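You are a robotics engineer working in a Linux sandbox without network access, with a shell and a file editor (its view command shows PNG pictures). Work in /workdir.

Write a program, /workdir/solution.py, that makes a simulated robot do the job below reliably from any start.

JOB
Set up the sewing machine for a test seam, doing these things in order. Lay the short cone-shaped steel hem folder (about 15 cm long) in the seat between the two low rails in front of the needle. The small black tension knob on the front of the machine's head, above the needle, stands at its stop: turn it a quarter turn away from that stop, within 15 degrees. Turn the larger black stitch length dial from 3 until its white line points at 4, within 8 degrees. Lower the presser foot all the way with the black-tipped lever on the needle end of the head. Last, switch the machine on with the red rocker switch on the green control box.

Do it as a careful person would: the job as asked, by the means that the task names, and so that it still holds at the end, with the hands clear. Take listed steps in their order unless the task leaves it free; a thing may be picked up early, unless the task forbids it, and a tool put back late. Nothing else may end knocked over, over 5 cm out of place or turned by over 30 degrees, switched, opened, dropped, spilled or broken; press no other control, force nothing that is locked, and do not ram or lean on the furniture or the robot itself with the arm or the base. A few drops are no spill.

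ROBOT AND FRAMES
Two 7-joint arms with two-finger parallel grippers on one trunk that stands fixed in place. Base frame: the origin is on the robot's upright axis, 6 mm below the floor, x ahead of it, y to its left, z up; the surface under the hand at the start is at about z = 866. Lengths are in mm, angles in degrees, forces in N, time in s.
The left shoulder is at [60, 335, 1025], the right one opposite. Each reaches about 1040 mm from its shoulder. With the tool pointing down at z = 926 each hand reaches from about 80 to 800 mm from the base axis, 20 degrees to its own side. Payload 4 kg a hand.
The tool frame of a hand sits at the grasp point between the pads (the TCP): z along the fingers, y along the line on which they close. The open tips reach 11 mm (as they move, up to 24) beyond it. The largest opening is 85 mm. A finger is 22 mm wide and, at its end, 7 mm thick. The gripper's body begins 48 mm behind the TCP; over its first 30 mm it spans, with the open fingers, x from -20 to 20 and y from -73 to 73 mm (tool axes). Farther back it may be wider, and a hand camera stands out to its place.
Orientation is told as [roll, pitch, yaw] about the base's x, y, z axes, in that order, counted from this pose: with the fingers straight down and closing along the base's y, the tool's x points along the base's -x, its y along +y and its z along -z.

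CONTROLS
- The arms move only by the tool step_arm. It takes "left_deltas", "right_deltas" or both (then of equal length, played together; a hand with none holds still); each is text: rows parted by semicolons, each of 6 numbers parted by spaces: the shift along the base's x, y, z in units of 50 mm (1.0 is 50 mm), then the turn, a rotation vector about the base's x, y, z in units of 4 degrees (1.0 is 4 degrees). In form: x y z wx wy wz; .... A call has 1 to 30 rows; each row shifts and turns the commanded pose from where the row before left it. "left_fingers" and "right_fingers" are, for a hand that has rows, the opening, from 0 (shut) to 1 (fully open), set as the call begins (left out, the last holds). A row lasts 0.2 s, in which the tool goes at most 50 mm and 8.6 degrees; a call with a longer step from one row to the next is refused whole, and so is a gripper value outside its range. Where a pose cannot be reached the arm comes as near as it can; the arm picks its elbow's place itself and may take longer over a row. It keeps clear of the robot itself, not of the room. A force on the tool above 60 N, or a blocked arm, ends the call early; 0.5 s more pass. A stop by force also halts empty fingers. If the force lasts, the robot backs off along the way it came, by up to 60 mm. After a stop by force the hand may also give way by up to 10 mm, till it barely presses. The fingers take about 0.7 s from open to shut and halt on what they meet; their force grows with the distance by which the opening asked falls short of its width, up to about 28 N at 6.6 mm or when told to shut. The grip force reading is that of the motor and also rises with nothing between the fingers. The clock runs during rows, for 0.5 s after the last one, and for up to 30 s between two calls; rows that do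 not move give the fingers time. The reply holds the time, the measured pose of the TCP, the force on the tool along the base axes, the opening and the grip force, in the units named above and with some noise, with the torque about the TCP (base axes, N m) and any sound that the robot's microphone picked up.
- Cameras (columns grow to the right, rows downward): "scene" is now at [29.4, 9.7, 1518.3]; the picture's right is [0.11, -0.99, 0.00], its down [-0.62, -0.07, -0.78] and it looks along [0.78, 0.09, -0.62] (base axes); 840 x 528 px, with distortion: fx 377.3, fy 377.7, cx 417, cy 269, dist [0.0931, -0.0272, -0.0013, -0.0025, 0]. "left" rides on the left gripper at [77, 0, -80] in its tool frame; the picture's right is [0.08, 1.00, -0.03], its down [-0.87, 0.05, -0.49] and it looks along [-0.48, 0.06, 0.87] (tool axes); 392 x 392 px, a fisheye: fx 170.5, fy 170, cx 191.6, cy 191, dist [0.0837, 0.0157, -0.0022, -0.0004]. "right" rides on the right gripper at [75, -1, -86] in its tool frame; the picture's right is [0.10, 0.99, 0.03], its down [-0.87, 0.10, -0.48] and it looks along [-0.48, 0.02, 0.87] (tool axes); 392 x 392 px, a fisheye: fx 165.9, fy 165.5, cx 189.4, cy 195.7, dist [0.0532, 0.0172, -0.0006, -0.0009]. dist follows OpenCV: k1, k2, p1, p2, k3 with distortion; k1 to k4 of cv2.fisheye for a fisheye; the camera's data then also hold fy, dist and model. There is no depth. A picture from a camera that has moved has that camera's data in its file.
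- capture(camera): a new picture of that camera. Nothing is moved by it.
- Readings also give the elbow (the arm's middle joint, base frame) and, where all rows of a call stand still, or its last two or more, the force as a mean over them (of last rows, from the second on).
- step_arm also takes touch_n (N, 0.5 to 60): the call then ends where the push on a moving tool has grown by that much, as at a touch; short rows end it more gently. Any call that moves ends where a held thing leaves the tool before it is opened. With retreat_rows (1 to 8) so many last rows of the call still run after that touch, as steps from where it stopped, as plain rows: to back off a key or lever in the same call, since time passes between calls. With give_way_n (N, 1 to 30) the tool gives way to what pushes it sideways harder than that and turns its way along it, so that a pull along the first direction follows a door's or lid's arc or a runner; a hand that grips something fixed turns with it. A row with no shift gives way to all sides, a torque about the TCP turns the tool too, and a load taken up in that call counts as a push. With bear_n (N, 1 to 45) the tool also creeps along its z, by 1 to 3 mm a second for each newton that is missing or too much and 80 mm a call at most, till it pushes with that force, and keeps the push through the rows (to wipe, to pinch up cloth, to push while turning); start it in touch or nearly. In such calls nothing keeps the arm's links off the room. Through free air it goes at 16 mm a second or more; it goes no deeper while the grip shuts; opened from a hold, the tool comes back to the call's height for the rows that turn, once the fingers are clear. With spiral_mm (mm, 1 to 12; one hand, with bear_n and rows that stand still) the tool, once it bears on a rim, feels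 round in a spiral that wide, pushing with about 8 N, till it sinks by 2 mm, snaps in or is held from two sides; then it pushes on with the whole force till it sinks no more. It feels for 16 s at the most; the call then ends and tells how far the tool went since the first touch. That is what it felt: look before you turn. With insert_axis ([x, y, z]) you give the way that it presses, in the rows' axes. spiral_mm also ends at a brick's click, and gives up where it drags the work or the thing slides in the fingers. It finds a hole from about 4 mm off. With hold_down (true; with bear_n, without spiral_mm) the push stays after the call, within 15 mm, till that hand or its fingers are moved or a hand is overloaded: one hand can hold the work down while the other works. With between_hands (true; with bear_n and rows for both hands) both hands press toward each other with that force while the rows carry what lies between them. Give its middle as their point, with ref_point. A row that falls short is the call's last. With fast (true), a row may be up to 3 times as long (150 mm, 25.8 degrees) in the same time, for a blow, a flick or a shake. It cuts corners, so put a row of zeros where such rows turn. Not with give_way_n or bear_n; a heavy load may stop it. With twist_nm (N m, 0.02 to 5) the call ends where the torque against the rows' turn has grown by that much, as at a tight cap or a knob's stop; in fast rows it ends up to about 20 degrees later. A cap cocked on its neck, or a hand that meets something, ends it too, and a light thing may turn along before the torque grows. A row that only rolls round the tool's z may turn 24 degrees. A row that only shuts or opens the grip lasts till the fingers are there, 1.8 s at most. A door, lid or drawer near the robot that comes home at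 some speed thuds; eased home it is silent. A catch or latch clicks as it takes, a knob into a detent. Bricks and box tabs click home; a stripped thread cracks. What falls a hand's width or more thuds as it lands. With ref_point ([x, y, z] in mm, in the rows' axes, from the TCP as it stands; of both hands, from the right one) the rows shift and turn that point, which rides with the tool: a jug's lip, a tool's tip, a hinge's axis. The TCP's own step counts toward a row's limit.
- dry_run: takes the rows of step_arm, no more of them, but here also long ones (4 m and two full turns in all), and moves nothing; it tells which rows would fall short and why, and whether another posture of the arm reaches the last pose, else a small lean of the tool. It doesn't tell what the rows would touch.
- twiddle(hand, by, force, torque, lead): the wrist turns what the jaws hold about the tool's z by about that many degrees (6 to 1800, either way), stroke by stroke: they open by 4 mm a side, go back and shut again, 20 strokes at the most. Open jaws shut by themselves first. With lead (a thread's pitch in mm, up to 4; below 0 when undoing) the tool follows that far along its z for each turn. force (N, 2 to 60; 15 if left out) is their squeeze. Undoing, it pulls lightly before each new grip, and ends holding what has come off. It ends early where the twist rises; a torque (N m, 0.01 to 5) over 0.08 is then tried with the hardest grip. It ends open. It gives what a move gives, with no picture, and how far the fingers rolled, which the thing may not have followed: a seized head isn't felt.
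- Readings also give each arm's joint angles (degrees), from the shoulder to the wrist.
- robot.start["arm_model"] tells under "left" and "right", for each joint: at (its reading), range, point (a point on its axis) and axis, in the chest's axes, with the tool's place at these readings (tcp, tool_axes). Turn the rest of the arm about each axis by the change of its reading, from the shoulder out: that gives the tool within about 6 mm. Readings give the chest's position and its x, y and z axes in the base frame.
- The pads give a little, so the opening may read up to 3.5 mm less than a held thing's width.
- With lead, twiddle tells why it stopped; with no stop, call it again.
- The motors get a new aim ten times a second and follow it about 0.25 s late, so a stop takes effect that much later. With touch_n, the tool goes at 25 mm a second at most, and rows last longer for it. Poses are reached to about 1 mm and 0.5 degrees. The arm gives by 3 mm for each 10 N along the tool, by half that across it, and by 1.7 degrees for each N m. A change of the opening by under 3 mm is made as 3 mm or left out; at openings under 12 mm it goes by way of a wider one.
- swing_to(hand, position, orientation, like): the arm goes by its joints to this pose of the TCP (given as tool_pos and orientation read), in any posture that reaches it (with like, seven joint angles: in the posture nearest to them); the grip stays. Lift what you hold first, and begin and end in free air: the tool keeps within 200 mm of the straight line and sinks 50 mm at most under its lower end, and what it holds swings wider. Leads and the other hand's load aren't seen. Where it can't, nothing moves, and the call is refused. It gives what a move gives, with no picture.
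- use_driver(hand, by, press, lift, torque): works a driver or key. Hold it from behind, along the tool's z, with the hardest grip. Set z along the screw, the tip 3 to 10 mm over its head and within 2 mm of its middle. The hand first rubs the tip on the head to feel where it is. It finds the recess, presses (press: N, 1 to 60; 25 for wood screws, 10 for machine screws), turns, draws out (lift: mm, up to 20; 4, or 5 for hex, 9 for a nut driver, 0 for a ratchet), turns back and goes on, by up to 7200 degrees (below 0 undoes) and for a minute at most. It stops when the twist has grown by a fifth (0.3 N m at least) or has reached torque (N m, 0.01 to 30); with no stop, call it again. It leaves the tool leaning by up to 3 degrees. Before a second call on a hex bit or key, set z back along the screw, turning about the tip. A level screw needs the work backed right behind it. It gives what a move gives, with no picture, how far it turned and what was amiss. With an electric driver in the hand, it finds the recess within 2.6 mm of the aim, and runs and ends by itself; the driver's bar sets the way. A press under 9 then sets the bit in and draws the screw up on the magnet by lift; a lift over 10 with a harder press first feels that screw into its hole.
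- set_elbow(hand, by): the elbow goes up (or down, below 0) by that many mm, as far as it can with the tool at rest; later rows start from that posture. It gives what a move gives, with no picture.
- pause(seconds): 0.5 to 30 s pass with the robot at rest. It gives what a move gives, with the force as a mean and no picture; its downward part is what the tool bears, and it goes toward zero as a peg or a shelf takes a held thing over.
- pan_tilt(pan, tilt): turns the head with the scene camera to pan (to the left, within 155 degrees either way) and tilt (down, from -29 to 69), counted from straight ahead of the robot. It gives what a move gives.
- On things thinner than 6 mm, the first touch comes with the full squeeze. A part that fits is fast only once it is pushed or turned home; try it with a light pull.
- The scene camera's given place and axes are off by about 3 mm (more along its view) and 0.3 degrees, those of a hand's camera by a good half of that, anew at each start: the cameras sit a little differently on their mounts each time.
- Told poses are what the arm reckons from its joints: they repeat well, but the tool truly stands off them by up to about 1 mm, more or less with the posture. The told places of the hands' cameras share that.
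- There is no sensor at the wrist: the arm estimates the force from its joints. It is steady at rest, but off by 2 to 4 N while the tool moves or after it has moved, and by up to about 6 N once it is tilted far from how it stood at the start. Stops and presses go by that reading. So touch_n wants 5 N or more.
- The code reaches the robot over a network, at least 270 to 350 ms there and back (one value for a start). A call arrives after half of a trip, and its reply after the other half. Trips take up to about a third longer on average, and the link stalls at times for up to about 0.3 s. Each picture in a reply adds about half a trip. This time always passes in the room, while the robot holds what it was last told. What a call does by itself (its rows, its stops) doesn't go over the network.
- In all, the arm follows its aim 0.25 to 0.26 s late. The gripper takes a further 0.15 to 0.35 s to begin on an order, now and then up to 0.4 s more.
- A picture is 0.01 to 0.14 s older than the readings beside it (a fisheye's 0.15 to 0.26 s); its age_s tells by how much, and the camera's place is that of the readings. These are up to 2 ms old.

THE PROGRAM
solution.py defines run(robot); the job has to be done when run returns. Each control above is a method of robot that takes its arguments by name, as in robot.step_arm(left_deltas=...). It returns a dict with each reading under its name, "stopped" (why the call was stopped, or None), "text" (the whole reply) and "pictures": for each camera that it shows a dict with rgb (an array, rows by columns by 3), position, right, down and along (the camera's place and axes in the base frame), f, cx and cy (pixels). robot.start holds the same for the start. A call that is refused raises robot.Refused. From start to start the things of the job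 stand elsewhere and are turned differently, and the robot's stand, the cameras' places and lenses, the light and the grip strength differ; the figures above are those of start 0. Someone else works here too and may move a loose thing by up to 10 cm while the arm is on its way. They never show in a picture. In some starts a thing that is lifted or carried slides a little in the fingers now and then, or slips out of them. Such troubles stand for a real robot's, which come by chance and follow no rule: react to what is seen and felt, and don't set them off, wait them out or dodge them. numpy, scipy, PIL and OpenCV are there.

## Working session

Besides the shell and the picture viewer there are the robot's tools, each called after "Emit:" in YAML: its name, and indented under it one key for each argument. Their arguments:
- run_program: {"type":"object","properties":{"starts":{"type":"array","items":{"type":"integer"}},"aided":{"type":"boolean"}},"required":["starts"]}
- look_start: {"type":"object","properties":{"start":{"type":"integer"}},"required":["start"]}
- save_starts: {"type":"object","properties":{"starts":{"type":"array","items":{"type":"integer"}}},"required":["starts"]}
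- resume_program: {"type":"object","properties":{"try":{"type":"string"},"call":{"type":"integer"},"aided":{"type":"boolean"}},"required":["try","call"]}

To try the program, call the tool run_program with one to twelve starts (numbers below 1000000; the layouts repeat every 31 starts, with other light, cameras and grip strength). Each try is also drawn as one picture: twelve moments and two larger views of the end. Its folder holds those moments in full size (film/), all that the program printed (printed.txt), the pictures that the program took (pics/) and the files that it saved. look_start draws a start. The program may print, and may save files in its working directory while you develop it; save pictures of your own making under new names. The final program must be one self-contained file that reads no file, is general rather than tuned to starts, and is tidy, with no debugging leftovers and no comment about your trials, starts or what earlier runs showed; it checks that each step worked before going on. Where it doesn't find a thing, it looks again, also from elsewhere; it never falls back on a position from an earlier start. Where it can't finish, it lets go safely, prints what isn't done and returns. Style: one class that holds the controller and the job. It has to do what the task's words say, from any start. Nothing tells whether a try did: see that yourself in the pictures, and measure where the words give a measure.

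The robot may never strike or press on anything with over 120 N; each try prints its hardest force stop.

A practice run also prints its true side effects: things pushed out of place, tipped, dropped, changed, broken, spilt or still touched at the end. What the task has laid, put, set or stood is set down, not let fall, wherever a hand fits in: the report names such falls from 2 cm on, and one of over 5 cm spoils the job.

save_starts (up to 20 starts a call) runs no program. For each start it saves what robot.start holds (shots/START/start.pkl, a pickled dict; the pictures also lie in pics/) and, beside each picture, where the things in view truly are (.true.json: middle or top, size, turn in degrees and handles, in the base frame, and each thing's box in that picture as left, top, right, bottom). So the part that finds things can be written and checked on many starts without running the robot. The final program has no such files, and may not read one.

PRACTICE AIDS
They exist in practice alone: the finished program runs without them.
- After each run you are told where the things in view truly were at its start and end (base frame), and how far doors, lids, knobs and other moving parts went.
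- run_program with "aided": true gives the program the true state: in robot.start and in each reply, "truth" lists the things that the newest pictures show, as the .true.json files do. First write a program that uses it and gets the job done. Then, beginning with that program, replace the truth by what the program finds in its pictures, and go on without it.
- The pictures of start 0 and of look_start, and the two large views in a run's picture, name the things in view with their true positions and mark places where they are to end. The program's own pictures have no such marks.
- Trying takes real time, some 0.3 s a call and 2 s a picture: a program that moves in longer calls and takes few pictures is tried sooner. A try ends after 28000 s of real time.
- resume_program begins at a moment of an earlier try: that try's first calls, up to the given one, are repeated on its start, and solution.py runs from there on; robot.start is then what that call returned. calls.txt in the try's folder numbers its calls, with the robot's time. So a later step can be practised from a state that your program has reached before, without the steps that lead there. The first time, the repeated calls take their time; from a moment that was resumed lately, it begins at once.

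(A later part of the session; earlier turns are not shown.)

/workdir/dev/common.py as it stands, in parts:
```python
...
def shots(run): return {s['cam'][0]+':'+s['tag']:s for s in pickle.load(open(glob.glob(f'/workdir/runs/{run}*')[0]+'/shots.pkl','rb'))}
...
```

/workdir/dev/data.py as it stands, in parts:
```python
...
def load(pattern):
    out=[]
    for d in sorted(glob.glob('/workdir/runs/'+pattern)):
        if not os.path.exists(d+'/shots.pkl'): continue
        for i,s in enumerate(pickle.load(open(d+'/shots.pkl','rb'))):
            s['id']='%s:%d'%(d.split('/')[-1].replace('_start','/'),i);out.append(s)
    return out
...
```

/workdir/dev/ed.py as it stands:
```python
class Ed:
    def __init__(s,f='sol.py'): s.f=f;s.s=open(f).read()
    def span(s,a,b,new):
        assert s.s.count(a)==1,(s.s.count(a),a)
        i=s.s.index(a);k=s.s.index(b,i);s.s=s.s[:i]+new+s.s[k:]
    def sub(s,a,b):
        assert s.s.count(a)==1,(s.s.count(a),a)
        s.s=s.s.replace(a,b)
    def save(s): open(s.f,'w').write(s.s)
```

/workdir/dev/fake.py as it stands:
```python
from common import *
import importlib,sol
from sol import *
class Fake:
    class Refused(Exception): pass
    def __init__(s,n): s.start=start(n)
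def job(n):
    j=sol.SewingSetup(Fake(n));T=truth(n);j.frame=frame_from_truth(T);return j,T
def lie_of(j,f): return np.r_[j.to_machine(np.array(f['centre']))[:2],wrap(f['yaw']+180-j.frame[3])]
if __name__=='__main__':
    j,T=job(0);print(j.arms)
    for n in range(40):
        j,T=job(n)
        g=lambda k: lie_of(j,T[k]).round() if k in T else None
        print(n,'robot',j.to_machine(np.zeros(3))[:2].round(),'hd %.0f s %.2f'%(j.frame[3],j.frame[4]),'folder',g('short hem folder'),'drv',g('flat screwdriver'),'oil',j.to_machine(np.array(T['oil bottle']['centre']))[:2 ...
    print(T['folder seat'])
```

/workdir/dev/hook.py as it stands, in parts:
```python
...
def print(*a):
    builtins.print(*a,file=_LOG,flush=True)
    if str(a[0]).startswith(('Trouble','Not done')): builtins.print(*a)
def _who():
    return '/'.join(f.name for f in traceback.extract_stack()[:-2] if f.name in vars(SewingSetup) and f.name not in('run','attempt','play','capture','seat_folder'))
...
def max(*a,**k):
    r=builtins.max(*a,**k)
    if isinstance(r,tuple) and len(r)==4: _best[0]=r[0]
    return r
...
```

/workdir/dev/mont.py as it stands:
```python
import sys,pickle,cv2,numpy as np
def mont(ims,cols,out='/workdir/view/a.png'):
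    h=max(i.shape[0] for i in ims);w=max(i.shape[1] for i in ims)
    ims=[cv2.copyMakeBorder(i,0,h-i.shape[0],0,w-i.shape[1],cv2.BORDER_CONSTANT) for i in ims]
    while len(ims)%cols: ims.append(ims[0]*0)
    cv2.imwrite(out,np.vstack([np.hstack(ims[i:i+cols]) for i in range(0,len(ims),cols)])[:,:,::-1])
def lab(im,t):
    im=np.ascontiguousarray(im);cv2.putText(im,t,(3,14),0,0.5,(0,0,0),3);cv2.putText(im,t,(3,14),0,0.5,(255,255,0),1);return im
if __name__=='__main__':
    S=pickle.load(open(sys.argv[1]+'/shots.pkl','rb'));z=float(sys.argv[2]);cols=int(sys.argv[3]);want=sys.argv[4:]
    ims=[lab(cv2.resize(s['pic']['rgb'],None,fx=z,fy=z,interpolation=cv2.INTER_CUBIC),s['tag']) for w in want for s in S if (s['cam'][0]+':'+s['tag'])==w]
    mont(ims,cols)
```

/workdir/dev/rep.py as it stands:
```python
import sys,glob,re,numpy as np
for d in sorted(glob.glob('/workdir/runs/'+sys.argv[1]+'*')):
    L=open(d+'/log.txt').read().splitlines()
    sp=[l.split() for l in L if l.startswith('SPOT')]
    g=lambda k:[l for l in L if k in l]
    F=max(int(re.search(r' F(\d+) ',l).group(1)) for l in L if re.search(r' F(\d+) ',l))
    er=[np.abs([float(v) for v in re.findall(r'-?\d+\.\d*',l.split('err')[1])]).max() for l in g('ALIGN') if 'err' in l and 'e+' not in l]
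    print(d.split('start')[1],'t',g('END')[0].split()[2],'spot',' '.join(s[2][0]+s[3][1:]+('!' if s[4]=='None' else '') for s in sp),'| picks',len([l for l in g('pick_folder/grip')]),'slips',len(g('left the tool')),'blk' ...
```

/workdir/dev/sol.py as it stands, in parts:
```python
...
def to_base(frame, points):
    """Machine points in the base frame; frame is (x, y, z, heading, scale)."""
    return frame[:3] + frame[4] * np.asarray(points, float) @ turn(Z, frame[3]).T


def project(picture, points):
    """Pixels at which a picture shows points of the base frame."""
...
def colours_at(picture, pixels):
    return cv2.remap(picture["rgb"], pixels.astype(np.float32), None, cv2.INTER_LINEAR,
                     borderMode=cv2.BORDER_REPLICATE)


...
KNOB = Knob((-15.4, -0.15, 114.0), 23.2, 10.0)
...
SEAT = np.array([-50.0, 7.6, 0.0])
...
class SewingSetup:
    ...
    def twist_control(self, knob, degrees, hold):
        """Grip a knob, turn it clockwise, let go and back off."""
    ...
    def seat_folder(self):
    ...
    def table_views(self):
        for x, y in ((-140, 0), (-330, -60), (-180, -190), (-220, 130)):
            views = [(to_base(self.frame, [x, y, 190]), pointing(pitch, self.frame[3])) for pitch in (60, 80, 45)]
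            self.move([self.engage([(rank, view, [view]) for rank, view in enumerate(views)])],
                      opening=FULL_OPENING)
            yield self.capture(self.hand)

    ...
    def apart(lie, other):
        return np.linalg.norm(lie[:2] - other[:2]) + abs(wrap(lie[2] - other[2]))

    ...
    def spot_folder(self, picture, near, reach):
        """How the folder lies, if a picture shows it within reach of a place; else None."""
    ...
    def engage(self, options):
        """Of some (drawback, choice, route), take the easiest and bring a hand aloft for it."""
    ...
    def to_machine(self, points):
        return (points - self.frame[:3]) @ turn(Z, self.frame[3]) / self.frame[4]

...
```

```bash
cd /workdir/dev && cat data.py && cat > t.py <<'E'
from data import *
import pickle
from sol import *
ims=[]
for d,i in (('011_start41',10),('012_start5',24),('011_start41',3)):
    s=pickle.load(open('/workdir/runs/%s/shots.pkl'%d,'rb'))[i]
    st=np.arange(-110,110,0.5)
    y,x=np.meshgrid(7.6-st,-45-st)
    rgb=colours_at(dict(s['pic'],rgb=s['pic']['rgb'].astype(np.float32)),project(s['pic'],to_base(s['F'],np.dstack([x,y,np.full_like(x,3)]))))
    ims.append(rgb)
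from PIL import Image
Image.fromarray(np.hstack(ims).astype(np.uint8)).save('/workdir/view/a.png')
E
python t.py
```

```text
import glob,pickle,numpy as np,cv2,os
from sol import *
from mont import mont,lab
np.set_printoptions(precision=1,suppress=True,linewidth=220)
def load(pattern):
    out=[]
    for d in sorted(glob.glob('/workdir/runs/'+pattern)):
        if not os.path.exists(d+'/shots.pkl'): continue
        for i,s in enumerate(pickle.load(open(d+'/shots.pkl','rb'))):
            s['id']='%s:%d'%(d.split('/')[-1].replace('_start','/'),i);out.append(s)
    return out
def tm(F,p): return (np.array(p)-F[:3])@turn(Z,F[3])/F[4]
def true_lie(s,F=None):
    F=s['F'] if F is None else F
    f=s['T'].get('short hem folder')
    return None if f is None else np.r_[tm(F,f['centre'])[:2],wrap(f['yaw']+180-F[3])]
def fl(s): return dict(s['pic'],rgb=s['pic']['rgb'].astype(np.float32))
def crop(s,P,half,zoom,draw=None):
    p=s['pic'];c=project(p,P);M=np.array([[zoom,0,zoom*(half-c[0])],[0,zoom,zoom*(half-c[1])]])
    im=cv2.warpAffine(p['rgb'],M,(int(2*half*zoom),)*2,flags=cv2.INTER_CUBIC)
    if draw is not None:
        for u in project(p,draw): cv2.circle(im,tuple(np.round(M@np.r_[u,1]).astype(int).tolist()),1,(0,255,255),-1)
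    return lab(im,s['id'])
```

View /workdir/view/a.png

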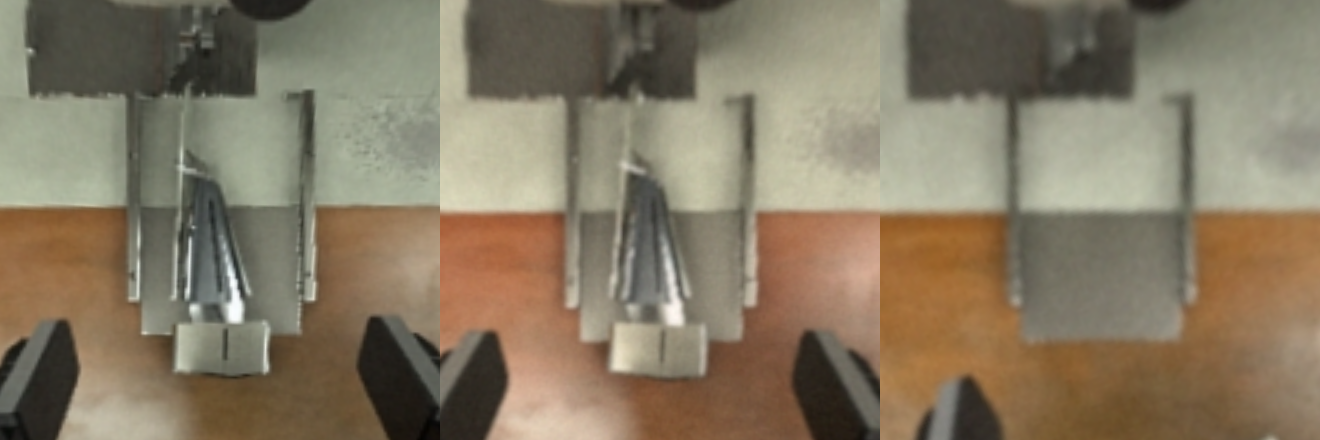

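```bash
cd /workdir/dev && cp sol.py sol_a.py && cat > t.py <<'E'
from ed import Ed
e=Ed()
e.sub("SEAT = np.array([-50.0, 7.6, 0.0])","SEAT = np.array([-45.0, 7.6, 0.0])")
e.sub("""        for _ in range(3):
            self.twist_control(KNOB, 90 - self.turned[KNOB], hold)
            if abs(self.turned[KNOB] - 90) < 5:
                return
        raise""","""        for _ in range(4):
            missing = 90 - self.turned[KNOB]
            if abs(missing) < 5:
                return
            self.twist_control(KNOB, missing, hold)
        raise""")
e.sub("""                 ("switch the machine on",""","""                 ("check that the folder still lies in its seat", self.check_folder),
                 ("switch the machine on",""")
e.sub("""    def search_folder(self):""","""    def check_folder(self):
        \"\"\"Lay the folder anew if someone has moved it meanwhile.\"\"\"
        lie = self.spot_folder(next(self.table_views()), SEAT, 150)
        if lie is None or self.apart(lie, SEAT) > 32:
            self.seat_folder()

    def search_folder(self):""")
e.save()
E
python t.py && cd .. && cat dev/sol.py dev/hook.py > solution.py
```

```text
(no output)
```

Emit:
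run_program:
  starts: [63,90,75,79,84,87]

```text
start 63: the program crashed; ended at 251 s after 98 calls; force stops 0; side effects: none; picture: runs/013_start63/film.png
truly, at the start (base frame, mm): short hem folder middle [303.0, -464.0, 918.0], turned -49.0 degrees; folder seat top [642.0, -673.0, 910.0], turned -138.0 degrees; thread tension knob middle [662.0, -708.0, 1029.0], turned to 0.0 degrees (shut 0.0, open 180.0); stitch length dial middle [469.0, -866.0, 1039.0], turned to 40.0 degrees (shut 0.0, open 120.0); presser foot lever middle [742.0, -683.0, 1063.0], turned to 58.9 degrees (shut 0.0, open 60.0); power switch middle [343.0, -940.0, 957.0], turned to -12.0 degrees (shut -12.0, open 12.0); flat screwdriver middle [300.0, -655.0, 924.0], turned -151.0 degrees
truly, at the end (base frame, mm): short hem folder middle [643.0, -672.0, 920.0], turned 132.0 degrees; folder seat top [642.0, -673.0, 910.0], turned -138.0 degrees; thread tension knob middle [662.0, -708.0, 1029.0], turned to 89.0 degrees (shut 0.0, open 180.0); stitch length dial middle [469.0, -866.0, 1039.0], turned to 80.5 degrees (shut 0.0, open 120.0); presser foot lever middle [740.0, -681.0, 1011.0], turned to -0.0 degrees (shut 0.0, open 60.0); power switch middle [343.0, -940.0, 957.0], turned to -12.0 degrees (shut -12.0, open 12.0); flat screwdriver middle [300.0, -655.0, 924.0], turned -151.0 degrees; thread take-up lever middle [682.0, -704.0, 1095.0], turned to 0.0 degrees (shut 0.0, open 56.0); reverse lever middle [472.0, -846.0, 978.0], turned to -0.0 degrees (shut 0.0, open 22.0); bobbin winder lever middle [541.0, -891.0, 1161.0], turned to 36.0 degrees (shut 36.0, open -14.0)
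truly, parts that move: thread tension knob turns from 0 (shut) to 180 (open) degrees: 0 at the start, 0 to 89 on the way, 89 at the end; stitch length dial turns from 0 (shut) to 120 (open) degrees: 40 at the start, 40 to 80.5 on the way, 80.5 at the end; presser foot lever turns from 0 (shut) to 60 (open) degrees: 58.9 at the start, -0 to 58.9 on the way, -0 at the end; power switch turns from -12 (shut) to 12 (open) degrees: -12 at the start, -12 to -12 on the way, -12 at the end; thread take-up lever turns from 0 (shut) to 56 (open) degrees: 0 at the start, 0 to 0 on the way, 0 at the end; reverse lever turns from 0 (shut) to 22 (open) degrees: -0 at the start, -0 to -0 on the way, -0 at the end; bobbin winder lever turns from 36 (shut) to -14 (open) degrees: 36 at the start, 36 to 36 on the way, 36 at the end; presser foot slides from 0 (shut) to 14 (open) mm: 12.1 at the start, -0 to 12.1 on the way, -0 at the end
Traceback (most recent call last):
  File "solution.py", line 970, in run
    try: j.run()
         ~~~~~^^
  File "solution.py", line 304, in run
    if not any(self.attempt(name, step) for _ in range(3)):
           ~~~^^^^^^^^^^^^^^^^^^^^^^^^^^^^^^^^^^^^^^^^^^^^
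  File "solution.py", line 304, in <genexpr>
    if not any(self.attempt(name, step) for _ in range(3)):
               ~~~~~~~~~~~~^^^^^^^^^^^^
  File "solution.py", line 314, in attempt
    action()
    ~~~~~~^^
  File "solution.py", line 451, in check_folder
    lie = self.spot_folder(next(self.table_views()), SEAT, 150)
                           ~~~~^^^^^^^^^^^^^^^^^^^^
  File "solution.py", line 466, in table_views
    self.move([self.engage([(rank, view, [view]) for rank, view in enumerate(views)])],
               ~~~~~~~~~~~^^^^^^^^^^^^^^^^^^^^^^^^^^^^^^^^^^^^^^^^^^^^^^^^^^^^^^^^^^^
  File "solution.py", line 957, in engage
    t=time.process_time();r=super().engage(o);print('PLAN',_who(),('tool z',r[0][:,2].round(2).tolist(),'x',r[0][:,0].round(1).tolist(),'goal',r[1]) if isinstance(r,tuple) else r if np.isscalar(r) else '','%.1fs'%(time.process_time()-t));return r
                                                                            ~~~~^^^^^
IndexError: too many indices for array: array is 1-dimensional, but 2 were indexed

start 90: the program crashed; ended at 235 s after 99 calls; force stops 0; side effects: none; picture: runs/013_start90/film.png
truly, at the start (base frame, mm): short hem folder middle [386.0, -250.0, 919.0], turned 103.0 degrees; folder seat top [756.0, -371.0, 911.0], turned -131.0 degrees; thread tension knob middle [780.0, -403.0, 1030.0], turned to 0.0 degrees (shut 0.0, open 180.0); stitch length dial middle [608.0, -583.0, 1040.0], turned to 40.0 degrees (shut 0.0, open 120.0); presser foot lever middle [857.0, -369.0, 1064.0], turned to 58.9 degrees (shut 0.0, open 60.0); power switch middle [492.0, -671.0, 958.0], turned to -12.0 degrees (shut -12.0, open 12.0); flat screwdriver middle [490.0, -464.0, 925.0], turned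 -136.0 degrees; sew button middle [453.0, -716.0, 959.0], slid to -0.0 (shut 0.0, open 5.0); reverse lever middle [608.0, -562.0, 979.0], turned to -0.0 degrees (shut 0.0, open 22.0); handwheel middle [585.0, -715.0, 1099.0], turned to 0.0 degrees (shut 0.0, open 360.0); bobbin winder lever middle [683.0, -599.0, 1161.0], turned to 36.0 degrees (shut 36.0, open -14.0); cut tape length middle [225.0, -765.0, 910.0], its own corners [[338.0, -686.0, 910.0], [289.0, -643.0, 910.0], [112.0, -845.0, 910.0], [161.0, -888.0, 910.0]], 100% lying open
truly, at the end (base frame, mm): short hem folder middle [757.0, -370.0, 921.0], turned 139.0 degrees; folder seat top [756.0, -371.0, 911.0], turned -131.0 degrees; thread tension knob middle [780.0, -403.0, 1030.0], turned to 89.7 degrees (shut 0.0, open 180.0); stitch length dial middle [608.0, -583.0, 1040.0], turned to 80.4 degrees (shut 0.0, open 120.0); presser foot lever middle [854.0, -367.0, 1012.0], turned to -0.0 degrees (shut 0.0, open 60.0); power switch middle [492.0, -671.0, 958.0], turned to -12.0 degrees (shut -12.0, open 12.0); flat screwdriver middle [490.0, -464.0, 925.0], turned -136.0 degrees; bobbin winder lever middle [683.0, -599.0, 1161.0], turned to 36.0 degrees (shut 36.0, open -14.0); reverse lever middle [608.0, -562.0, 979.0], turned to -0.0 degrees (shut 0.0, open 22.0); presser foot middle [847.0, -434.0, 948.0], slid to -0.0 (shut 0.0, open 14.0); bobbin slide plate middle [877.0, -383.0, 911.0], slid to 0.0 (shut 0.0, open 85.0); canvas test swatch middle [894.0, -121.0, 911.0], its own corners [[838.0, -25.0, 910.0], [793.0, -80.0, 910.0], [952.0, -213.0, 911.0], [996.0, -158.0, 910.0]], 100% lying open
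truly, parts that move: thread tension knob turns from 0 (shut) to 180 (open) degrees: 0 at the start, 0 to 89.7 on the way, 89.7 at the end; stitch length dial turns from 0 (shut) to 120 (open) degrees: 40 at the start, 40 to 80.4 on the way, 80.4 at the end; presser foot lever turns from 0 (shut) to 60 (open) degrees: 58.9 at the start, -0 to 58.9 on the way, -0 at the end; power switch turns from -12 (shut) to 12 (open) degrees: -12 at the start, -12 to -12 on the way, -12 at the end; sew button slides from 0 (shut) to 5 (open) mm: -0 at the start, -0 to -0 on the way, -0 at the end; reverse lever turns from 0 (shut) to 22 (open) degrees: -0 at the start, -0 to -0 on the way, -0 at the end; handwheel turns from 0 (shut) to 360 (open) degrees: 0 at the start, 0 to 0 on the way, 0 at the end; bobbin winder lever turns from 36 (shut) to -14 (open) degrees: 36 at the start, 36 to 36 on the way, 36 at the end
Traceback (most recent call last):
  File "solution.py", line 970, in run
    try: j.run()
         ~~~~~^^
  File "solution.py", line 304, in run
    if not any(self.attempt(name, step) for _ in range(3)):
           ~~~^^^^^^^^^^^^^^^^^^^^^^^^^^^^^^^^^^^^^^^^^^^^
  File "solution.py", line 304, in <genexpr>
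    if not any(self.attempt(name, step) for _ in range(3)):
               ~~~~~~~~~~~~^^^^^^^^^^^^
  File "solution.py", line 314, in attempt
    action()
    ~~~~~~^^
  File "solution.py", line 451, in check_folder
    lie = self.spot_folder(next(self.table_views()), SEAT, 150)
                           ~~~~^^^^^^^^^^^^^^^^^^^^
  File "solution.py", line 466, in table_views
    self.move([self.engage([(rank, view, [view]) for rank, view in enumerate(views)])],
               ~~~~~~~~~~~^^^^^^^^^^^^^^^^^^^^^^^^^^^^^^^^^^^^^^^^^^^^^^^^^^^^^^^^^^^
  File "solution.py", line 957, in engage
    t=time.process_time();r=super().engage(o);print('PLAN',_who(),('tool z',r[0][:,2].round(2).tolist(),'x',r[0][:,0].round(1).tolist(),'goal',r[1]) if isinstance(r,tuple) else r if np.isscalar(r) else '','%.1fs'%(time.process_time()-t));return r
                                                                            ~~~~^^^^^
IndexError: too many indices for array: array is 1-dimensional, but 2 were indexed

start 75: the program crashed; ended at 281 s after 106 calls; force stops 0; side effects: none; picture: runs/013_start75/film.png
truly, at the start (base frame, mm): short hem folder middle [370.0, -356.0, 874.0], turned -168.0 degrees; folder seat top [593.0, -196.0, 866.0], turned -90.0 degrees; thread tension knob middle [631.0, -204.0, 978.0], turned to 0.0 degrees (shut 0.0, open 180.0); stitch length dial middle [622.0, -439.0, 988.0], turned to 40.0 degrees (shut 0.0, open 120.0); presser foot lever middle [664.0, -132.0, 1012.0], turned to 60.0 degrees (shut 0.0, open 60.0); power switch middle [595.0, -573.0, 911.0], turned to -12.0 degrees (shut -12.0, open 12.0); lid middle [460.0, -621.0, 990.0], turned 8.0 degrees; bobbin winder lever middle [684.0, -403.0, 1102.0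], turned to 36.0 degrees (shut 36.0, open -14.0); flat screwdriver middle [499.0, -428.0, 880.0], turned -125.0 degrees; reverse lever middle [609.0, -424.0, 930.0], turned to -0.0 degrees (shut 0.0, open 22.0); oil bottle middle [460.0, -621.0, 929.0], turned 8.0 degrees; handwheel middle [689.0, -547.0, 1043.0], turned to 0.0 degrees (shut 0.0, open 360.0); canvas test swatch middle [534.0, 66.0, 866.0], its own corners [[434.0, 98.0, 865.0], [438.0, 31.0, 865.0], [632.0, 38.0, 866.0], [629.0, 103.0, 865.0]], 100% lying open; sew button middle [596.0, -630.0, 912.0], slid to -0.0 (shut 0.0, open 5.0)
truly, at the end (base frame, mm): short hem folder middle [594.0, -196.0, 876.0], turned -179.0 degrees; folder seat top [593.0, -196.0, 866.0], turned -90.0 degrees; thread tension knob middle [631.0, -204.0, 978.0], turned to 89.3 degrees (shut 0.0, open 180.0); stitch length dial middle [622.0, -439.0, 988.0], turned to 76.9 degrees (shut 0.0, open 120.0); presser foot lever middle [660.0, -132.0, 961.0], turned to -0.0 degrees (shut 0.0, open 60.0); power switch middle [595.0, -573.0, 911.0], turned to -12.0 degrees (shut -12.0, open 12.0); thread take-up lever middle [641.0, -187.0, 1040.0], turned to 0.0 degrees (shut 0.0, open 56.0); flat screwdriver middle [499.0, -428.0, 880.0], turned -125.0 degrees; bobbin winder lever middle [684.0, -403.0, 1102.0], turned to 36.0 degrees (shut 36.0, open -14.0); reverse lever middle [609.0, -424.0, 930.0], turned to -0.0 degrees (shut 0.0, open 22.0); presser foot middle [697.0, -184.0, 901.0], slid to -0.0 (shut 0.0, open 14.0); bobbin slide plate middle [686.0, -129.0, 866.0], slid to 0.0 (shut 0.0, open 80.0); canvas test swatch middle [534.0, 66.0, 866.0], its own corners [[434.0, 98.0, 865.0], [438.0, 31.0, 865.0], [632.0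, 38.0, 866.0], [629.0, 103.0, 865.0]], 100% lying open; handwheel middle [689.0, -547.0, 1043.0], turned to 0.0 degrees (shut 0.0, open 360.0); lid middle [460.0, -621.0, 990.0], turned 8.0 degrees
truly, parts that move: thread tension knob turns from 0 (shut) to 180 (open) degrees: 0 at the start, 0 to 89.3 on the way, 89.3 at the end; stitch length dial turns from 0 (shut) to 120 (open) degrees: 40 at the start, 38.9 to 76.9 on the way, 76.9 at the end; presser foot lever turns from 0 (shut) to 60 (open) degrees: 60 at the start, -0 to 60 on the way, -0 at the end; power switch turns from -12 (shut) to 12 (open) degrees: -12 at the start, -12 to -12 on the way, -12 at the end; bobbin winder lever turns from 36 (shut) to -14 (open) degrees: 36 at the start, 36 to 36 on the way, 36 at the end; reverse lever turns from 0 (shut) to 22 (open) degrees: -0 at the start, -0 to -0 on the way, -0 at the end; handwheel turns from 0 (shut) to 360 (open) degrees: 0 at the start, 0 to 0 on the way, 0 at the end; sew button slides from 0 (shut) to 5 (open) mm: -0 at the start, -0 to -0 on the way, -0 at the end
Traceback (most recent call last):
  File "solution.py", line 970, in run
    try: j.run()
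         ~~~~~^^
  File "solution.py", line 304, in run
    if not any(self.attempt(name, step) for _ in range(3)):
           ~~~^^^^^^^^^^^^^^^^^^^^^^^^^^^^^^^^^^^^^^^^^^^^
  File "solution.py", line 304, in <genexpr>
    if not any(self.attempt(name, step) for _ in range(3)):
               ~~~~~~~~~~~~^^^^^^^^^^^^
  File "solution.py", line 314, in attempt
    action()
    ~~~~~~^^
  File "solution.py", line 451, in check_folder
    lie = self.spot_folder(next(self.table_views()), SEAT, 150)
                           ~~~~^^^^^^^^^^^^^^^^^^^^
  File "solution.py", line 466, in table_views
    self.move([self.engage([(rank, view, [view]) for rank, view in enumerate(views)])],
               ~~~~~~~~~~~^^^^^^^^^^^^^^^^^^^^^^^^^^^^^^^^^^^^^^^^^^^^^^^^^^^^^^^^^^^
  File "solution.py", line 957, in engage
    t=time.process_time();r=super().engage(o);print('PLAN',_who(),('tool z',r[0][:,2].round(2).tolist(),'x',r[0][:,0].round(1).tolist(),'goal',r[1]) if isinstance(r,tuple) else r if np.isscalar(r) else '','%.1fs'%(time.process_time()-t));return r
                                                                            ~~~~^^^^^
IndexError: too many indices for array: array is 1-dimensional, but 2 were indexed

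start 79: the program crashed; ended at 246 s after 101 calls; force stops 0; side effects: none; picture: runs/013_start79/film.png
truly, at the start (base frame, mm): short hem folder middle [282.0, 174.0, 863.0], turned -14.0 degrees; folder seat top [631.0, 230.0, 856.0], turned -92.0 degrees; thread tension knob middle [668.0, 221.0, 966.0], turned to 0.0 degrees (shut 0.0, open 180.0); stitch length dial middle [648.0, -11.0, 976.0], turned to 40.0 degrees (shut 0.0, open 120.0); presser foot lever middle [704.0, 290.0, 999.0], turned to 59.3 degrees (shut 0.0, open 60.0); power switch middle [615.0, -142.0, 899.0], turned to -12.0 degrees (shut -12.0, open 12.0); flat screwdriver middle [506.0, -134.0, 869.0], turned -77.0 degrees; canvas test swatch middle [585.0, 491.0, 856.0], its own corners [[489.0, 528.0, 855.0], [489.0, 462.0, 855.0], [681.0, 459.0, 855.0], [681.0, 524.0, 855.0]], 100% lying open; bobbin winder lever middle [711.0, 21.0, 1089.0], turned to 36.0 degrees (shut 36.0, open -14.0); lid middle [550.0, -299.0, 978.0], turned -98.0 degrees; handwheel middle [709.0, -121.0, 1031.0], turned to 0.0 degrees (shut 0.0, open 360.0); reverse lever middle [636.0, 4.0, 919.0], turned to -0.0 degrees (shut 0.0, open 22.0); sew button middle [613.0, -198.0, 900.0], slid to -0.0 (shut 0.0, open 5.0); oil bottle middle [550.0, -299.0, 918.0], turned -98.0 degrees; steel parts dish middle [585.0, 623.0, 874.0], turned -137.0 degrees; presser foot middle [734.0, 237.0, 902.0], slid to 11.3 (shut 0.0, open 13.0)
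truly, at the end (base frame, mm): short hem folder middle [632.0, 230.0, 865.0], turned 177.0 degrees; folder seat top [631.0, 230.0, 856.0], turned -92.0 degrees; thread tension knob middle [668.0, 221.0, 966.0], turned to 89.1 degrees (shut 0.0, open 180.0); stitch length dial middle [648.0, -11.0, 976.0], turned to 79.4 degrees (shut 0.0, open 120.0); presser foot lever middle [700.0, 290.0, 950.0], turned to -0.0 degrees (shut 0.0, open 60.0); power switch middle [615.0, -142.0, 899.0], turned to -12.0 degrees (shut -12.0, open 12.0); thread take-up lever middle [679.0, 236.0, 1028.0], turned to 0.0 degrees (shut 0.0, open 56.0); bobbin winder lever middle [711.0, 21.0, 1089.0], turned to 36.0 degrees (shut 36.0, open -14.0); reverse lever middle [636.0, 4.0, 919.0], turned to -0.0 degrees (shut 0.0, open 22.0); presser foot middle [734.0, 237.0, 890.0], slid to -0.0 (shut 0.0, open 13.0); bobbin slide plate middle [726.0, 292.0, 855.0], slid to 0.0 (shut 0.0, open 79.0); canvas test swatch middle [585.0, 491.0, 856.0], its own corners [[489.0, 528.0, 855.0], [489.0, 462.0, 855.0], [681.0, 459.0, 855.0], [681.0, 524.0, 855.0]], 100% lying open; flat screwdriver middle [506.0, -134.0, 869.0], turned -77.0 degrees; handwheel middle [709.0, -121.0, 1031.0], turned to 0.0 degrees (shut 0.0, open 360.0); lid middle [550.0, -299.0, 978.0], turned -98.0 degrees; cut tape length middle [477.0, -367.0, 855.0], its own corners [[512.0, -244.0, 855.0], [452.0, -241.0, 855.0], [441.0, -491.0, 855.0], [502.0, -493.0, 855.0]], 100% lying open
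truly, parts that move: thread tension knob turns from 0 (shut) to 180 (open) degrees: 0 at the start, 0 to 89.1 on the way, 89.1 at the end; stitch length dial turns from 0 (shut) to 120 (open) degrees: 40 at the start, 40 to 79.4 on the way, 79.4 at the end; presser foot lever turns from 0 (shut) to 60 (open) degrees: 59.3 at the start, -0 to 59.3 on the way, -0 at the end; power switch turns from -12 (shut) to 12 (open) degrees: -12 at the start, -12 to -12 on the way, -12 at the end; bobbin winder lever turns from 36 (shut) to -14 (open) degrees: 36 at the start, 36 to 36 on the way, 36 at the end; handwheel turns from 0 (shut) to 360 (open) degrees: 0 at the start, 0 to 0 on the way, 0 at the end; reverse lever turns from 0 (shut) to 22 (open) degrees: -0 at the start, -0 to -0 on the way, -0 at the end; sew button slides from 0 (shut) to 5 (open) mm: -0 at the start, -0 to -0 on the way, -0 at the end
Traceback (most recent call last):
  File "solution.py", line 970, in run
    try: j.run()
         ~~~~~^^
  File "solution.py", line 304, in run
    if not any(self.attempt(name, step) for _ in range(3)):
           ~~~^^^^^^^^^^^^^^^^^^^^^^^^^^^^^^^^^^^^^^^^^^^^
  File "solution.py", line 304, in <genexpr>
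    if not any(self.attempt(name, step) for _ in range(3)):
               ~~~~~~~~~~~~^^^^^^^^^^^^
  File "solution.py", line 314, in attempt
    action()
    ~~~~~~^^
  File "solution.py", line 451, in check_folder
    lie = self.spot_folder(next(self.table_views()), SEAT, 150)
                           ~~~~^^^^^^^^^^^^^^^^^^^^
  File "solution.py", line 466, in table_views
    self.move([self.engage([(rank, view, [view]) for rank, view in enumerate(views)])],
               ~~~~~~~~~~~^^^^^^^^^^^^^^^^^^^^^^^^^^^^^^^^^^^^^^^^^^^^^^^^^^^^^^^^^^^
  File "solution.py", line 957, in engage
    t=time.process_time();r=super().engage(o);print('PLAN',_who(),('tool z',r[0][:,2].round(2).tolist(),'x',r[0][:,0].round(1).tolist(),'goal',r[1]) if isinstance(r,tuple) else r if np.isscalar(r) else '','%.1fs'%(time.process_time()-t));return r
                                                                            ~~~~^^^^^
IndexError: too many indices for array: array is 1-dimensional, but 2 were indexed

start 84: the program crashed; ended at 249 s after 102 calls; force stops 0; side effects: none; picture: runs/013_start84/film.png
truly, at the start (base frame, mm): short hem folder middle [651.0, -70.0, 878.0], turned 23.0 degrees; folder seat top [899.0, 85.0, 870.0], turned -85.0 degrees; thread tension knob middle [937.0, 81.0, 983.0], turned to 0.0 degrees (shut 0.0, open 180.0); stitch length dial middle [947.0, -156.0, 992.0], turned to 40.0 degrees (shut 0.0, open 120.0); presser foot lever middle [965.0, 156.0, 1016.0], turned to 59.2 degrees (shut 0.0, open 60.0); power switch middle [931.0, -294.0, 914.0], turned to -12.0 degrees (shut -12.0, open 12.0); lid middle [726.0, 238.0, 994.0], turned -29.0 degrees; oil bottle middle [726.0, 238.0, 934.0], turned -29.0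 degrees; flat screwdriver middle [719.0, -277.0, 883.0], turned -48.0 degrees
truly, at the end (base frame, mm): short hem folder middle [899.0, 88.0, 879.0], turned -176.0 degrees; folder seat top [899.0, 85.0, 870.0], turned -85.0 degrees; thread tension knob middle [937.0, 81.0, 983.0], turned to 89.1 degrees (shut 0.0, open 180.0); stitch length dial middle [947.0, -156.0, 992.0], turned to 81.1 degrees (shut 0.0, open 120.0); presser foot lever middle [961.0, 155.0, 966.0], turned to -0.0 degrees (shut 0.0, open 60.0); power switch middle [931.0, -294.0, 914.0], turned to -12.0 degrees (shut -12.0, open 12.0); lid middle [726.0, 238.0, 994.0], turned -29.0 degrees; oil bottle middle [726.0, 238.0, 934.0], turned -29.0 degrees; thread take-up lever middle [946.0, 98.0, 1045.0], turned to 0.0 degrees (shut 0.0, open 56.0); flat screwdriver middle [719.0, -277.0, 883.0], turned -48.0 degrees; reverse lever middle [934.0, -142.0, 935.0], turned to -0.0 degrees (shut 0.0, open 22.0); canvas test swatch middle [818.0, 344.0, 870.0], its own corners [[716.0, 369.0, 869.0], [724.0, 302.0, 869.0], [919.0, 324.0, 869.0], [911.0, 390.0, 869.0]], 100% lying open; bobbin winder lever middle [1007.0, -115.0, 1108.0], turned to 36.0 degrees (shut 36.0, open -14.0)
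truly, parts that move: thread tension knob turns from 0 (shut) to 180 (open) degrees: 0 at the start, 0 to 89.1 on the way, 89.1 at the end; stitch length dial turns from 0 (shut) to 120 (open) degrees: 40 at the start, 40 to 81.1 on the way, 81.1 at the end; presser foot lever turns from 0 (shut) to 60 (open) degrees: 59.2 at the start, -0 to 59.2 on the way, -0 at the end; power switch turns from -12 (shut) to 12 (open) degrees: -12 at the start, -12 to -12 on the way, -12 at the end; reverse lever turns from 0 (shut) to 22 (open) degrees: -0 at the start, -0 to -0 on the way, -0 at the end; bobbin winder lever turns from 36 (shut) to -14 (open) degrees: 36 at the start, 36 to 36 on the way, 36 at the end; presser foot slides from 0 (shut) to 14 (open) mm: 11.6 at the start, -0 to 11.6 on the way, -0 at the end; bobbin slide plate slides from 0 (shut) to 80 (open) mm: 0 at the start, 0 to 0 on the way, 0 at the end
Traceback (most recent call last):
  File "solution.py", line 970, in run
    try: j.run()
         ~~~~~^^
  File "solution.py", line 304, in run
    if not any(self.attempt(name, step) for _ in range(3)):
           ~~~^^^^^^^^^^^^^^^^^^^^^^^^^^^^^^^^^^^^^^^^^^^^
  File "solution.py", line 304, in <genexpr>
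    if not any(self.attempt(name, step) for _ in range(3)):
               ~~~~~~~~~~~~^^^^^^^^^^^^
  File "solution.py", line 314, in attempt
    action()
    ~~~~~~^^
  File "solution.py", line 451, in check_folder
    lie = self.spot_folder(next(self.table_views()), SEAT, 150)
                           ~~~~^^^^^^^^^^^^^^^^^^^^
  File "solution.py", line 466, in table_views
    self.move([self.engage([(rank, view, [view]) for rank, view in enumerate(views)])],
               ~~~~~~~~~~~^^^^^^^^^^^^^^^^^^^^^^^^^^^^^^^^^^^^^^^^^^^^^^^^^^^^^^^^^^^
  File "solution.py", line 957, in engage
    t=time.process_time();r=super().engage(o);print('PLAN',_who(),('tool z',r[0][:,2].round(2).tolist(),'x',r[0][:,0].round(1).tolist(),'goal',r[1]) if isinstance(r,tuple) else r if np.isscalar(r) else '','%.1fs'%(time.process_time()-t));return r
                                                                            ~~~~^^^^^
IndexError: too many indices for array: array is 1-dimensional, but 2 were indexed

start 87: the program crashed; ended at 263 s after 117 calls; force stops 0; side effects: none; picture: runs/013_start87/film.png
truly, at the start (base frame, mm): short hem folder middle [632.0, 37.0, 908.0], turned -87.0 degrees; folder seat top [853.0, 162.0, 900.0], turned -84.0 degrees; thread tension knob middle [893.0, 158.0, 1018.0], turned to 0.0 degrees (shut 0.0, open 180.0); stitch length dial middle [909.0, -90.0, 1028.0], turned to 40.0 degrees (shut 0.0, open 120.0); presser foot lever middle [920.0, 236.0, 1052.0], turned to 58.9 degrees (shut 0.0, open 60.0); power switch middle [896.0, -233.0, 946.0], turned to -12.0 degrees (shut -12.0, open 12.0); lid middle [606.0, 281.0, 1030.0], turned 160.0 degrees; oil bottle middle [606.0, 281.0, 966.0], turned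 160.0 degrees
truly, at the end (base frame, mm): short hem folder middle [853.0, 158.0, 910.0], turned -176.0 degrees; folder seat top [853.0, 162.0, 900.0], turned -84.0 degrees; thread tension knob middle [893.0, 158.0, 1018.0], turned to 89.7 degrees (shut 0.0, open 180.0); stitch length dial middle [909.0, -90.0, 1028.0], turned to 80.9 degrees (shut 0.0, open 120.0); presser foot lever middle [916.0, 236.0, 1000.0], turned to -0.0 degrees (shut 0.0, open 60.0); power switch middle [896.0, -233.0, 946.0], turned to -12.0 degrees (shut -12.0, open 12.0); lid middle [606.0, 281.0, 1030.0], turned 160.0 degrees; oil bottle middle [606.0, 281.0, 966.0], turned 160.0 degrees; thread take-up lever middle [902.0, 176.0, 1083.0], turned to 0.0 degrees (shut 0.0, open 56.0); reverse lever middle [895.0, -75.0, 967.0], turned to -0.0 degrees (shut 0.0, open 22.0); bobbin winder lever middle [971.0, -45.0, 1149.0], turned to 36.0 degrees (shut 36.0, open -14.0); flat screwdriver middle [772.0, -169.0, 914.0], turned -123.0 degrees; presser foot middle [961.0, 186.0, 937.0], slid to -0.0 (shut 0.0, open 14.0); canvas test swatch middle [763.0, 430.0, 900.0], its own corners [[655.0, 453.0, 899.0], [666.0, 384.0, 899.0], [869.0, 411.0, 899.0], [859.0, 479.0, 899.0]], 100% lying open; bobbin slide plate middle [944.0, 242.0, 899.0], slid to 0.0 (shut 0.0, open 84.0)
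truly, parts that move: thread tension knob turns from 0 (shut) to 180 (open) degrees: 0 at the start, 0 to 89.7 on the way, 89.7 at the end; stitch length dial turns from 0 (shut) to 120 (open) degrees: 40 at the start, 40 to 80.9 on the way, 80.9 at the end; presser foot lever turns from 0 (shut) to 60 (open) degrees: 58.9 at the start, -0 to 58.9 on the way, -0 at the end; power switch turns from -12 (shut) to 12 (open) degrees: -12 at the start, -12 to -12 on the way, -12 at the end; bobbin winder lever turns from 36 (shut) to -14 (open) degrees: 36 at the start, 36 to 36 on the way, 36 at the end; reverse lever turns from 0 (shut) to 22 (open) degrees: -0 at the start, -0 to -0 on the way, -0 at the end; presser foot slides from 0 (shut) to 14 (open) mm: 12 at the start, -0 to 12 on the way, -0 at the end; bobbin slide plate slides from 0 (shut) to 84 (open) mm: 0 at the start, 0 to 0 on the way, 0 at the end
Traceback (most recent call last):
  File "solution.py", line 970, in run
    try: j.run()
         ~~~~~^^
  File "solution.py", line 304, in run
    if not any(self.attempt(name, step) for _ in range(3)):
           ~~~^^^^^^^^^^^^^^^^^^^^^^^^^^^^^^^^^^^^^^^^^^^^
  File "solution.py", line 304, in <genexpr>
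    if not any(self.attempt(name, step) for _ in range(3)):
               ~~~~~~~~~~~~^^^^^^^^^^^^
  File "solution.py", line 314, in attempt
    action()
    ~~~~~~^^
  File "solution.py", line 451, in check_folder
    lie = self.spot_folder(next(self.table_views()), SEAT, 150)
                           ~~~~^^^^^^^^^^^^^^^^^^^^
  File "solution.py", line 466, in table_views
    self.move([self.engage([(rank, view, [view]) for rank, view in enumerate(views)])],
               ~~~~~~~~~~~^^^^^^^^^^^^^^^^^^^^^^^^^^^^^^^^^^^^^^^^^^^^^^^^^^^^^^^^^^^
  File "solution.py", line 957, in engage
    t=time.process_time();r=super().engage(o);print('PLAN',_who(),('tool z',r[0][:,2].round(2).tolist(),'x',r[0][:,0].round(1).tolist(),'goal',r[1]) if isinstance(r,tuple) else r if np.isscalar(r) else '','%.1fs'%(time.process_time()-t));return r
                                                                            ~~~~^^^^^
IndexError: too many indices for array: array is 1-dimensional, but 2 were indexed
```

```bash
cd /workdir/dev && cat > t.py <<'E'
from ed import Ed
e=Ed('hook.py')
e.span("        t=time.process_time();r=super().engage(o)","    def true_lie","""        r=super().engage(o);print('PLAN',_who(),' '.join(str(r).split()).replace('array','')[:110]);return r
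""")
e.save()
E
python t.py; cd ..; python dev/rep.py 013; grep -E 'set_dial|DIAL' runs/013_start75/log.txt | cut -c1-170; cat dev/sol.py dev/hook.py > solution.py
```

```text
63 t 250.3 spot s.95 r.93 r.94 r.93 r.00 | picks 2 slips 0 blk 0 dry 0 ref 0 F 9 noalign 2  dial ['40.0', '81.0'] ang ['1'] ez 382
75 t 280.6 spot s.95 r.93 r.94 r.92 l.94 l.93 l.00 | picks 2 slips 0 blk 0 dry 0 ref 0 F 9 noalign 3  dial ['41.6', '77.7'] ang ['1'] ez 347
79 t 245.9 spot s.96 l.96 l.96 r.96 r.00 | picks 2 slips 0 blk 0 dry 0 ref 0 F 12 noalign 2  dial ['40.6', '79.2'] ang ['2'] ez 301
84 t 248.5 spot s.91 r.92 r.95 l.93 l.93 l.98 | picks 2 slips 0 blk 0 dry 0 ref 0 F 6 noalign 2  dial ['39.7', '81.7'] ang ['1'] ez 315
87 t 262.4 spot s.94 l.94 l.91 l.93 l.94 l.92 l.96 l.98 | picks 3 slips 0 blk 0 dry 0 ref 1 F 8 noalign 5  dial ['39.6', '82.2'] ang ['2'] ez 246
90 t 234.8 spot s.94 r.93 r.93 r.95 r.99 | picks 2 slips 0 blk 0 dry 0 ref 1 F 8 noalign 2  dial ['39.6', '79.2'] ang ['1'] ez 380
  t176 l set_dial/face_control/engage/engage/withdraw/move [-149.9    0.2  334.1] F8 w 41.4 q [78, 40, 1, 78, -85, -79, 106] ez481  
  t186 l set_dial/face_control/engage/engage/park/swing [-371.   704.4  357.7] F2 w 41.4 q [-38, -13, 1, 86, 0, 97, 2] ez571  
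  t196 r set_dial/face_control/engage/engage/swing [-165.9 -190.   304.9] F2 w 85.1 q [-46, 0, 8, 129, 96, -74, -116] ez582  
PLAN set_dial/face_control ('tool z', [0.87, 0.32, -0.38], 'x', [0.5, -0.6, 0.7], 'goal', [(array([ 560. , -444.6,  990. ]), array([[ 0.5,  0. ,  0.9],
  t199 r set_dial/face_control/move [ -79.3 -240.8  125.5] F2 w 59.2 q [-48, 36, 0, 126, 80, -71, -82] ez502  
  t202 r set_dial/face_control/move [ -80.  -238.4  129.9] F3 w 59.2 q [-33, 20, 3, 133, 64, -48, -50] ez556  
DIAL 41.6 None
  t204 r set_dial/twist_control/move [ -64.  -238.1  128.5] F3 w 59.2 q [-32, 21, 2, 131, 64, -46, -52] ez552  
  t206 r set_dial/twist_control/move [ -38.8 -239.8  129.3] F3 w 59.2 q [-31, 23, 1, 127, 62, -45, -54] ez547  
  t208 r set_dial/twist_control/grip [ -39.5 -237.9  129.9] F2 w 40.3 q [-31, 23, 1, 127, 63, -45, -54] ez547  
  t211 r set_dial/twist_control [ -39.7 -240.9  127.7] F4 w 40.3 q [-45, 37, -3, 121, 77, -67, -84] ez497  
  t213 r set_dial/twist_control/grip [ -39.  -243.4  127.6] F3 w 59.2 q [-45, 37, -3, 121, 77, -67, -85] ez496  
  t215 r set_dial/twist_control/shift [ -79.6 -243.7  127.5] F5 w 59.2 q [-49, 36, -2, 126, 80, -70, -81] ez503  
DIAL 77.7 None
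```

```bash
cd /workdir/dev && cat > t.py <<'E'
from fake import *
import collections
P=collections.defaultdict(list);S={}
for n in range(31):
    j,T=job(n)
    for k,v in T.items():
        if 'centre' in v: P[k].append(j.to_machine(np.array(v['centre'])).round().astype(int).tolist());S[k]=v.get('size')
for k in P:
    a=np.array(P[k])
    if a.std(0).max()>5: print(k,len(a),S[k],a.min(0),a.max(0))
print(sorted([p[:2] for p in P['oil bottle']],key=lambda p:p[1]))
E
python t.py
```

```text
short hem folder 31 [155.0, 52.0, 20.0] [-406 -165    9] [-114  -18   10]
flat screwdriver 28 [224.0, 35.0, 32.0] [-307 -368   14] [-115 -222   16]
lid 17 [27.0, 27.0, 17.0] [-275 -556  125] [ 70 245 126]
oil bottle 11 [48.0, 48.0, 138.0] [-275 -554   65] [-105  162   66]
[[-105, -554], [-105, -534], [-177, -516], [-190, -469], [-193, -455], [-189, -454], [-248, -445], [-182, -418], [-267, 146], [-275, 160], [-218, 162]]
```

```bash
cd /workdir/dev && cat > t.py <<'E'
from ed import Ed
e=Ed()
e.sub("(-40, 80), (-65, 40), (12.5, 3)","(-40, 85), (-55, 50), (12.5, 3)")
e.save()
E
python t.py && cd .. && cat dev/sol.py dev/hook.py > solution.py
```

```text
(no output)
```

Emit:
run_program:
  starts: [44]
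  aided: true

```text
start 44: the program ran to its end; ended at 331 s after 148 calls; force stops 0; side effects: none; picture: runs/014_start44/film.png
truly, at the start (base frame, mm): short hem folder middle [370.0, -356.0, 874.0], turned -168.0 degrees; folder seat top [593.0, -196.0, 866.0], turned -90.0 degrees; thread tension knob middle [631.0, -204.0, 978.0], turned to 0.0 degrees (shut 0.0, open 180.0); stitch length dial middle [622.0, -439.0, 988.0], turned to 40.0 degrees (shut 0.0, open 120.0); presser foot lever middle [664.0, -132.0, 1012.0], turned to 60.0 degrees (shut 0.0, open 60.0); power switch middle [595.0, -573.0, 911.0], turned to -12.0 degrees (shut -12.0, open 12.0); lid middle [460.0, -621.0, 990.0], turned 8.0 degrees; canvas test swatch middle [534.0, 66.0, 866.0], its own corners [[434.0, 98.0, 865.0], [438.0, 31.0, 865.0], [632.0, 38.0, 866.0], [629.0, 103.0, 865.0]], 100% lying open; oil bottle middle [460.0, -621.0, 929.0], turned 8.0 degrees; flat screwdriver middle [499.0, -428.0, 880.0], turned -125.0 degrees; bobbin winder lever middle [684.0, -403.0, 1102.0], turned to 36.0 degrees (shut 36.0, open -14.0); reverse lever middle [609.0, -424.0, 930.0], turned to -0.0 degrees (shut 0.0, open 22.0); presser foot middle [697.0, -184.0, 913.0], slid to 11.6 (shut 0.0, open 14.0); handwheel middle [689.0, -547.0, 1043.0], turned to 0.0 degrees (shut 0.0, open 360.0); bobbin slide plate middle [686.0, -129.0, 866.0], slid to 0.0 (shut 0.0, open 80.0); sew button middle [596.0, -630.0, 912.0], slid to -0.0 (shut 0.0, open 5.0)
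truly, at the end (base frame, mm): short hem folder middle [593.0, -197.0, 876.0], turned 179.0 degrees; folder seat top [593.0, -196.0, 866.0], turned -90.0 degrees; thread tension knob middle [631.0, -204.0, 978.0], turned to 89.0 degrees (shut 0.0, open 180.0); stitch length dial middle [622.0, -439.0, 988.0], turned to 77.8 degrees (shut 0.0, open 120.0); presser foot lever middle [660.0, -132.0, 961.0], turned to -0.0 degrees (shut 0.0, open 60.0); power switch middle [596.0, -573.0, 911.0], turned to 12.0 degrees (shut -12.0, open 12.0); lid middle [460.0, -621.0, 990.0], turned 8.0 degrees; oil bottle middle [460.0, -621.0, 929.0], turned 8.0 degrees; sew button middle [596.0, -630.0, 912.0], slid to -0.0 (shut 0.0, open 5.0); handwheel middle [689.0, -547.0, 1043.0], turned to 0.0 degrees (shut 0.0, open 360.0); flat screwdriver middle [499.0, -428.0, 880.0], turned -125.0 degrees; reverse lever middle [609.0, -424.0, 930.0], turned to -0.0 degrees (shut 0.0, open 22.0); bobbin winder lever middle [684.0, -403.0, 1102.0], turned to 36.0 degrees (shut 36.0, open -14.0); cut tape length middle [467.0, -807.0, 865.0], its own corners [[497.0, -681.0, 865.0], [435.0, -681.0, 865.0], [437.0, -934.0, 865.0], [498.0, -933.0, 865.0]], 100% lying open; control box cable middle [687.0, -544.0, 870.0]; empty bobbin middle [658.0, -793.0, 870.0], turned -43.0 degrees
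truly, parts that move: thread tension knob turns from 0 (shut) to 180 (open) degrees: 0 at the start, 0 to 89 on the way, 89 at the end; stitch length dial turns from 0 (shut) to 120 (open) degrees: 40 at the start, 39.5 to 78 on the way, 77.8 at the end; presser foot lever turns from 0 (shut) to 60 (open) degrees: 60 at the start, -0 to 60 on the way, -0 at the end; power switch turns from -12 (shut) to 12 (open) degrees: -12 at the start, -12 to 12 on the way, 12 at the end; bobbin winder lever turns from 36 (shut) to -14 (open) degrees: 36 at the start, 36 to 36 on the way, 36 at the end; reverse lever turns from 0 (shut) to 22 (open) degrees: -0 at the start, -0 to -0 on the way, -0 at the end; presser foot slides from 0 (shut) to 14 (open) mm: 11.6 at the start, -0 to 11.6 on the way, -0 at the end; handwheel turns from 0 (shut) to 360 (open) degrees: 0 at the start, 0 to 0 on the way, 0 at the end
```

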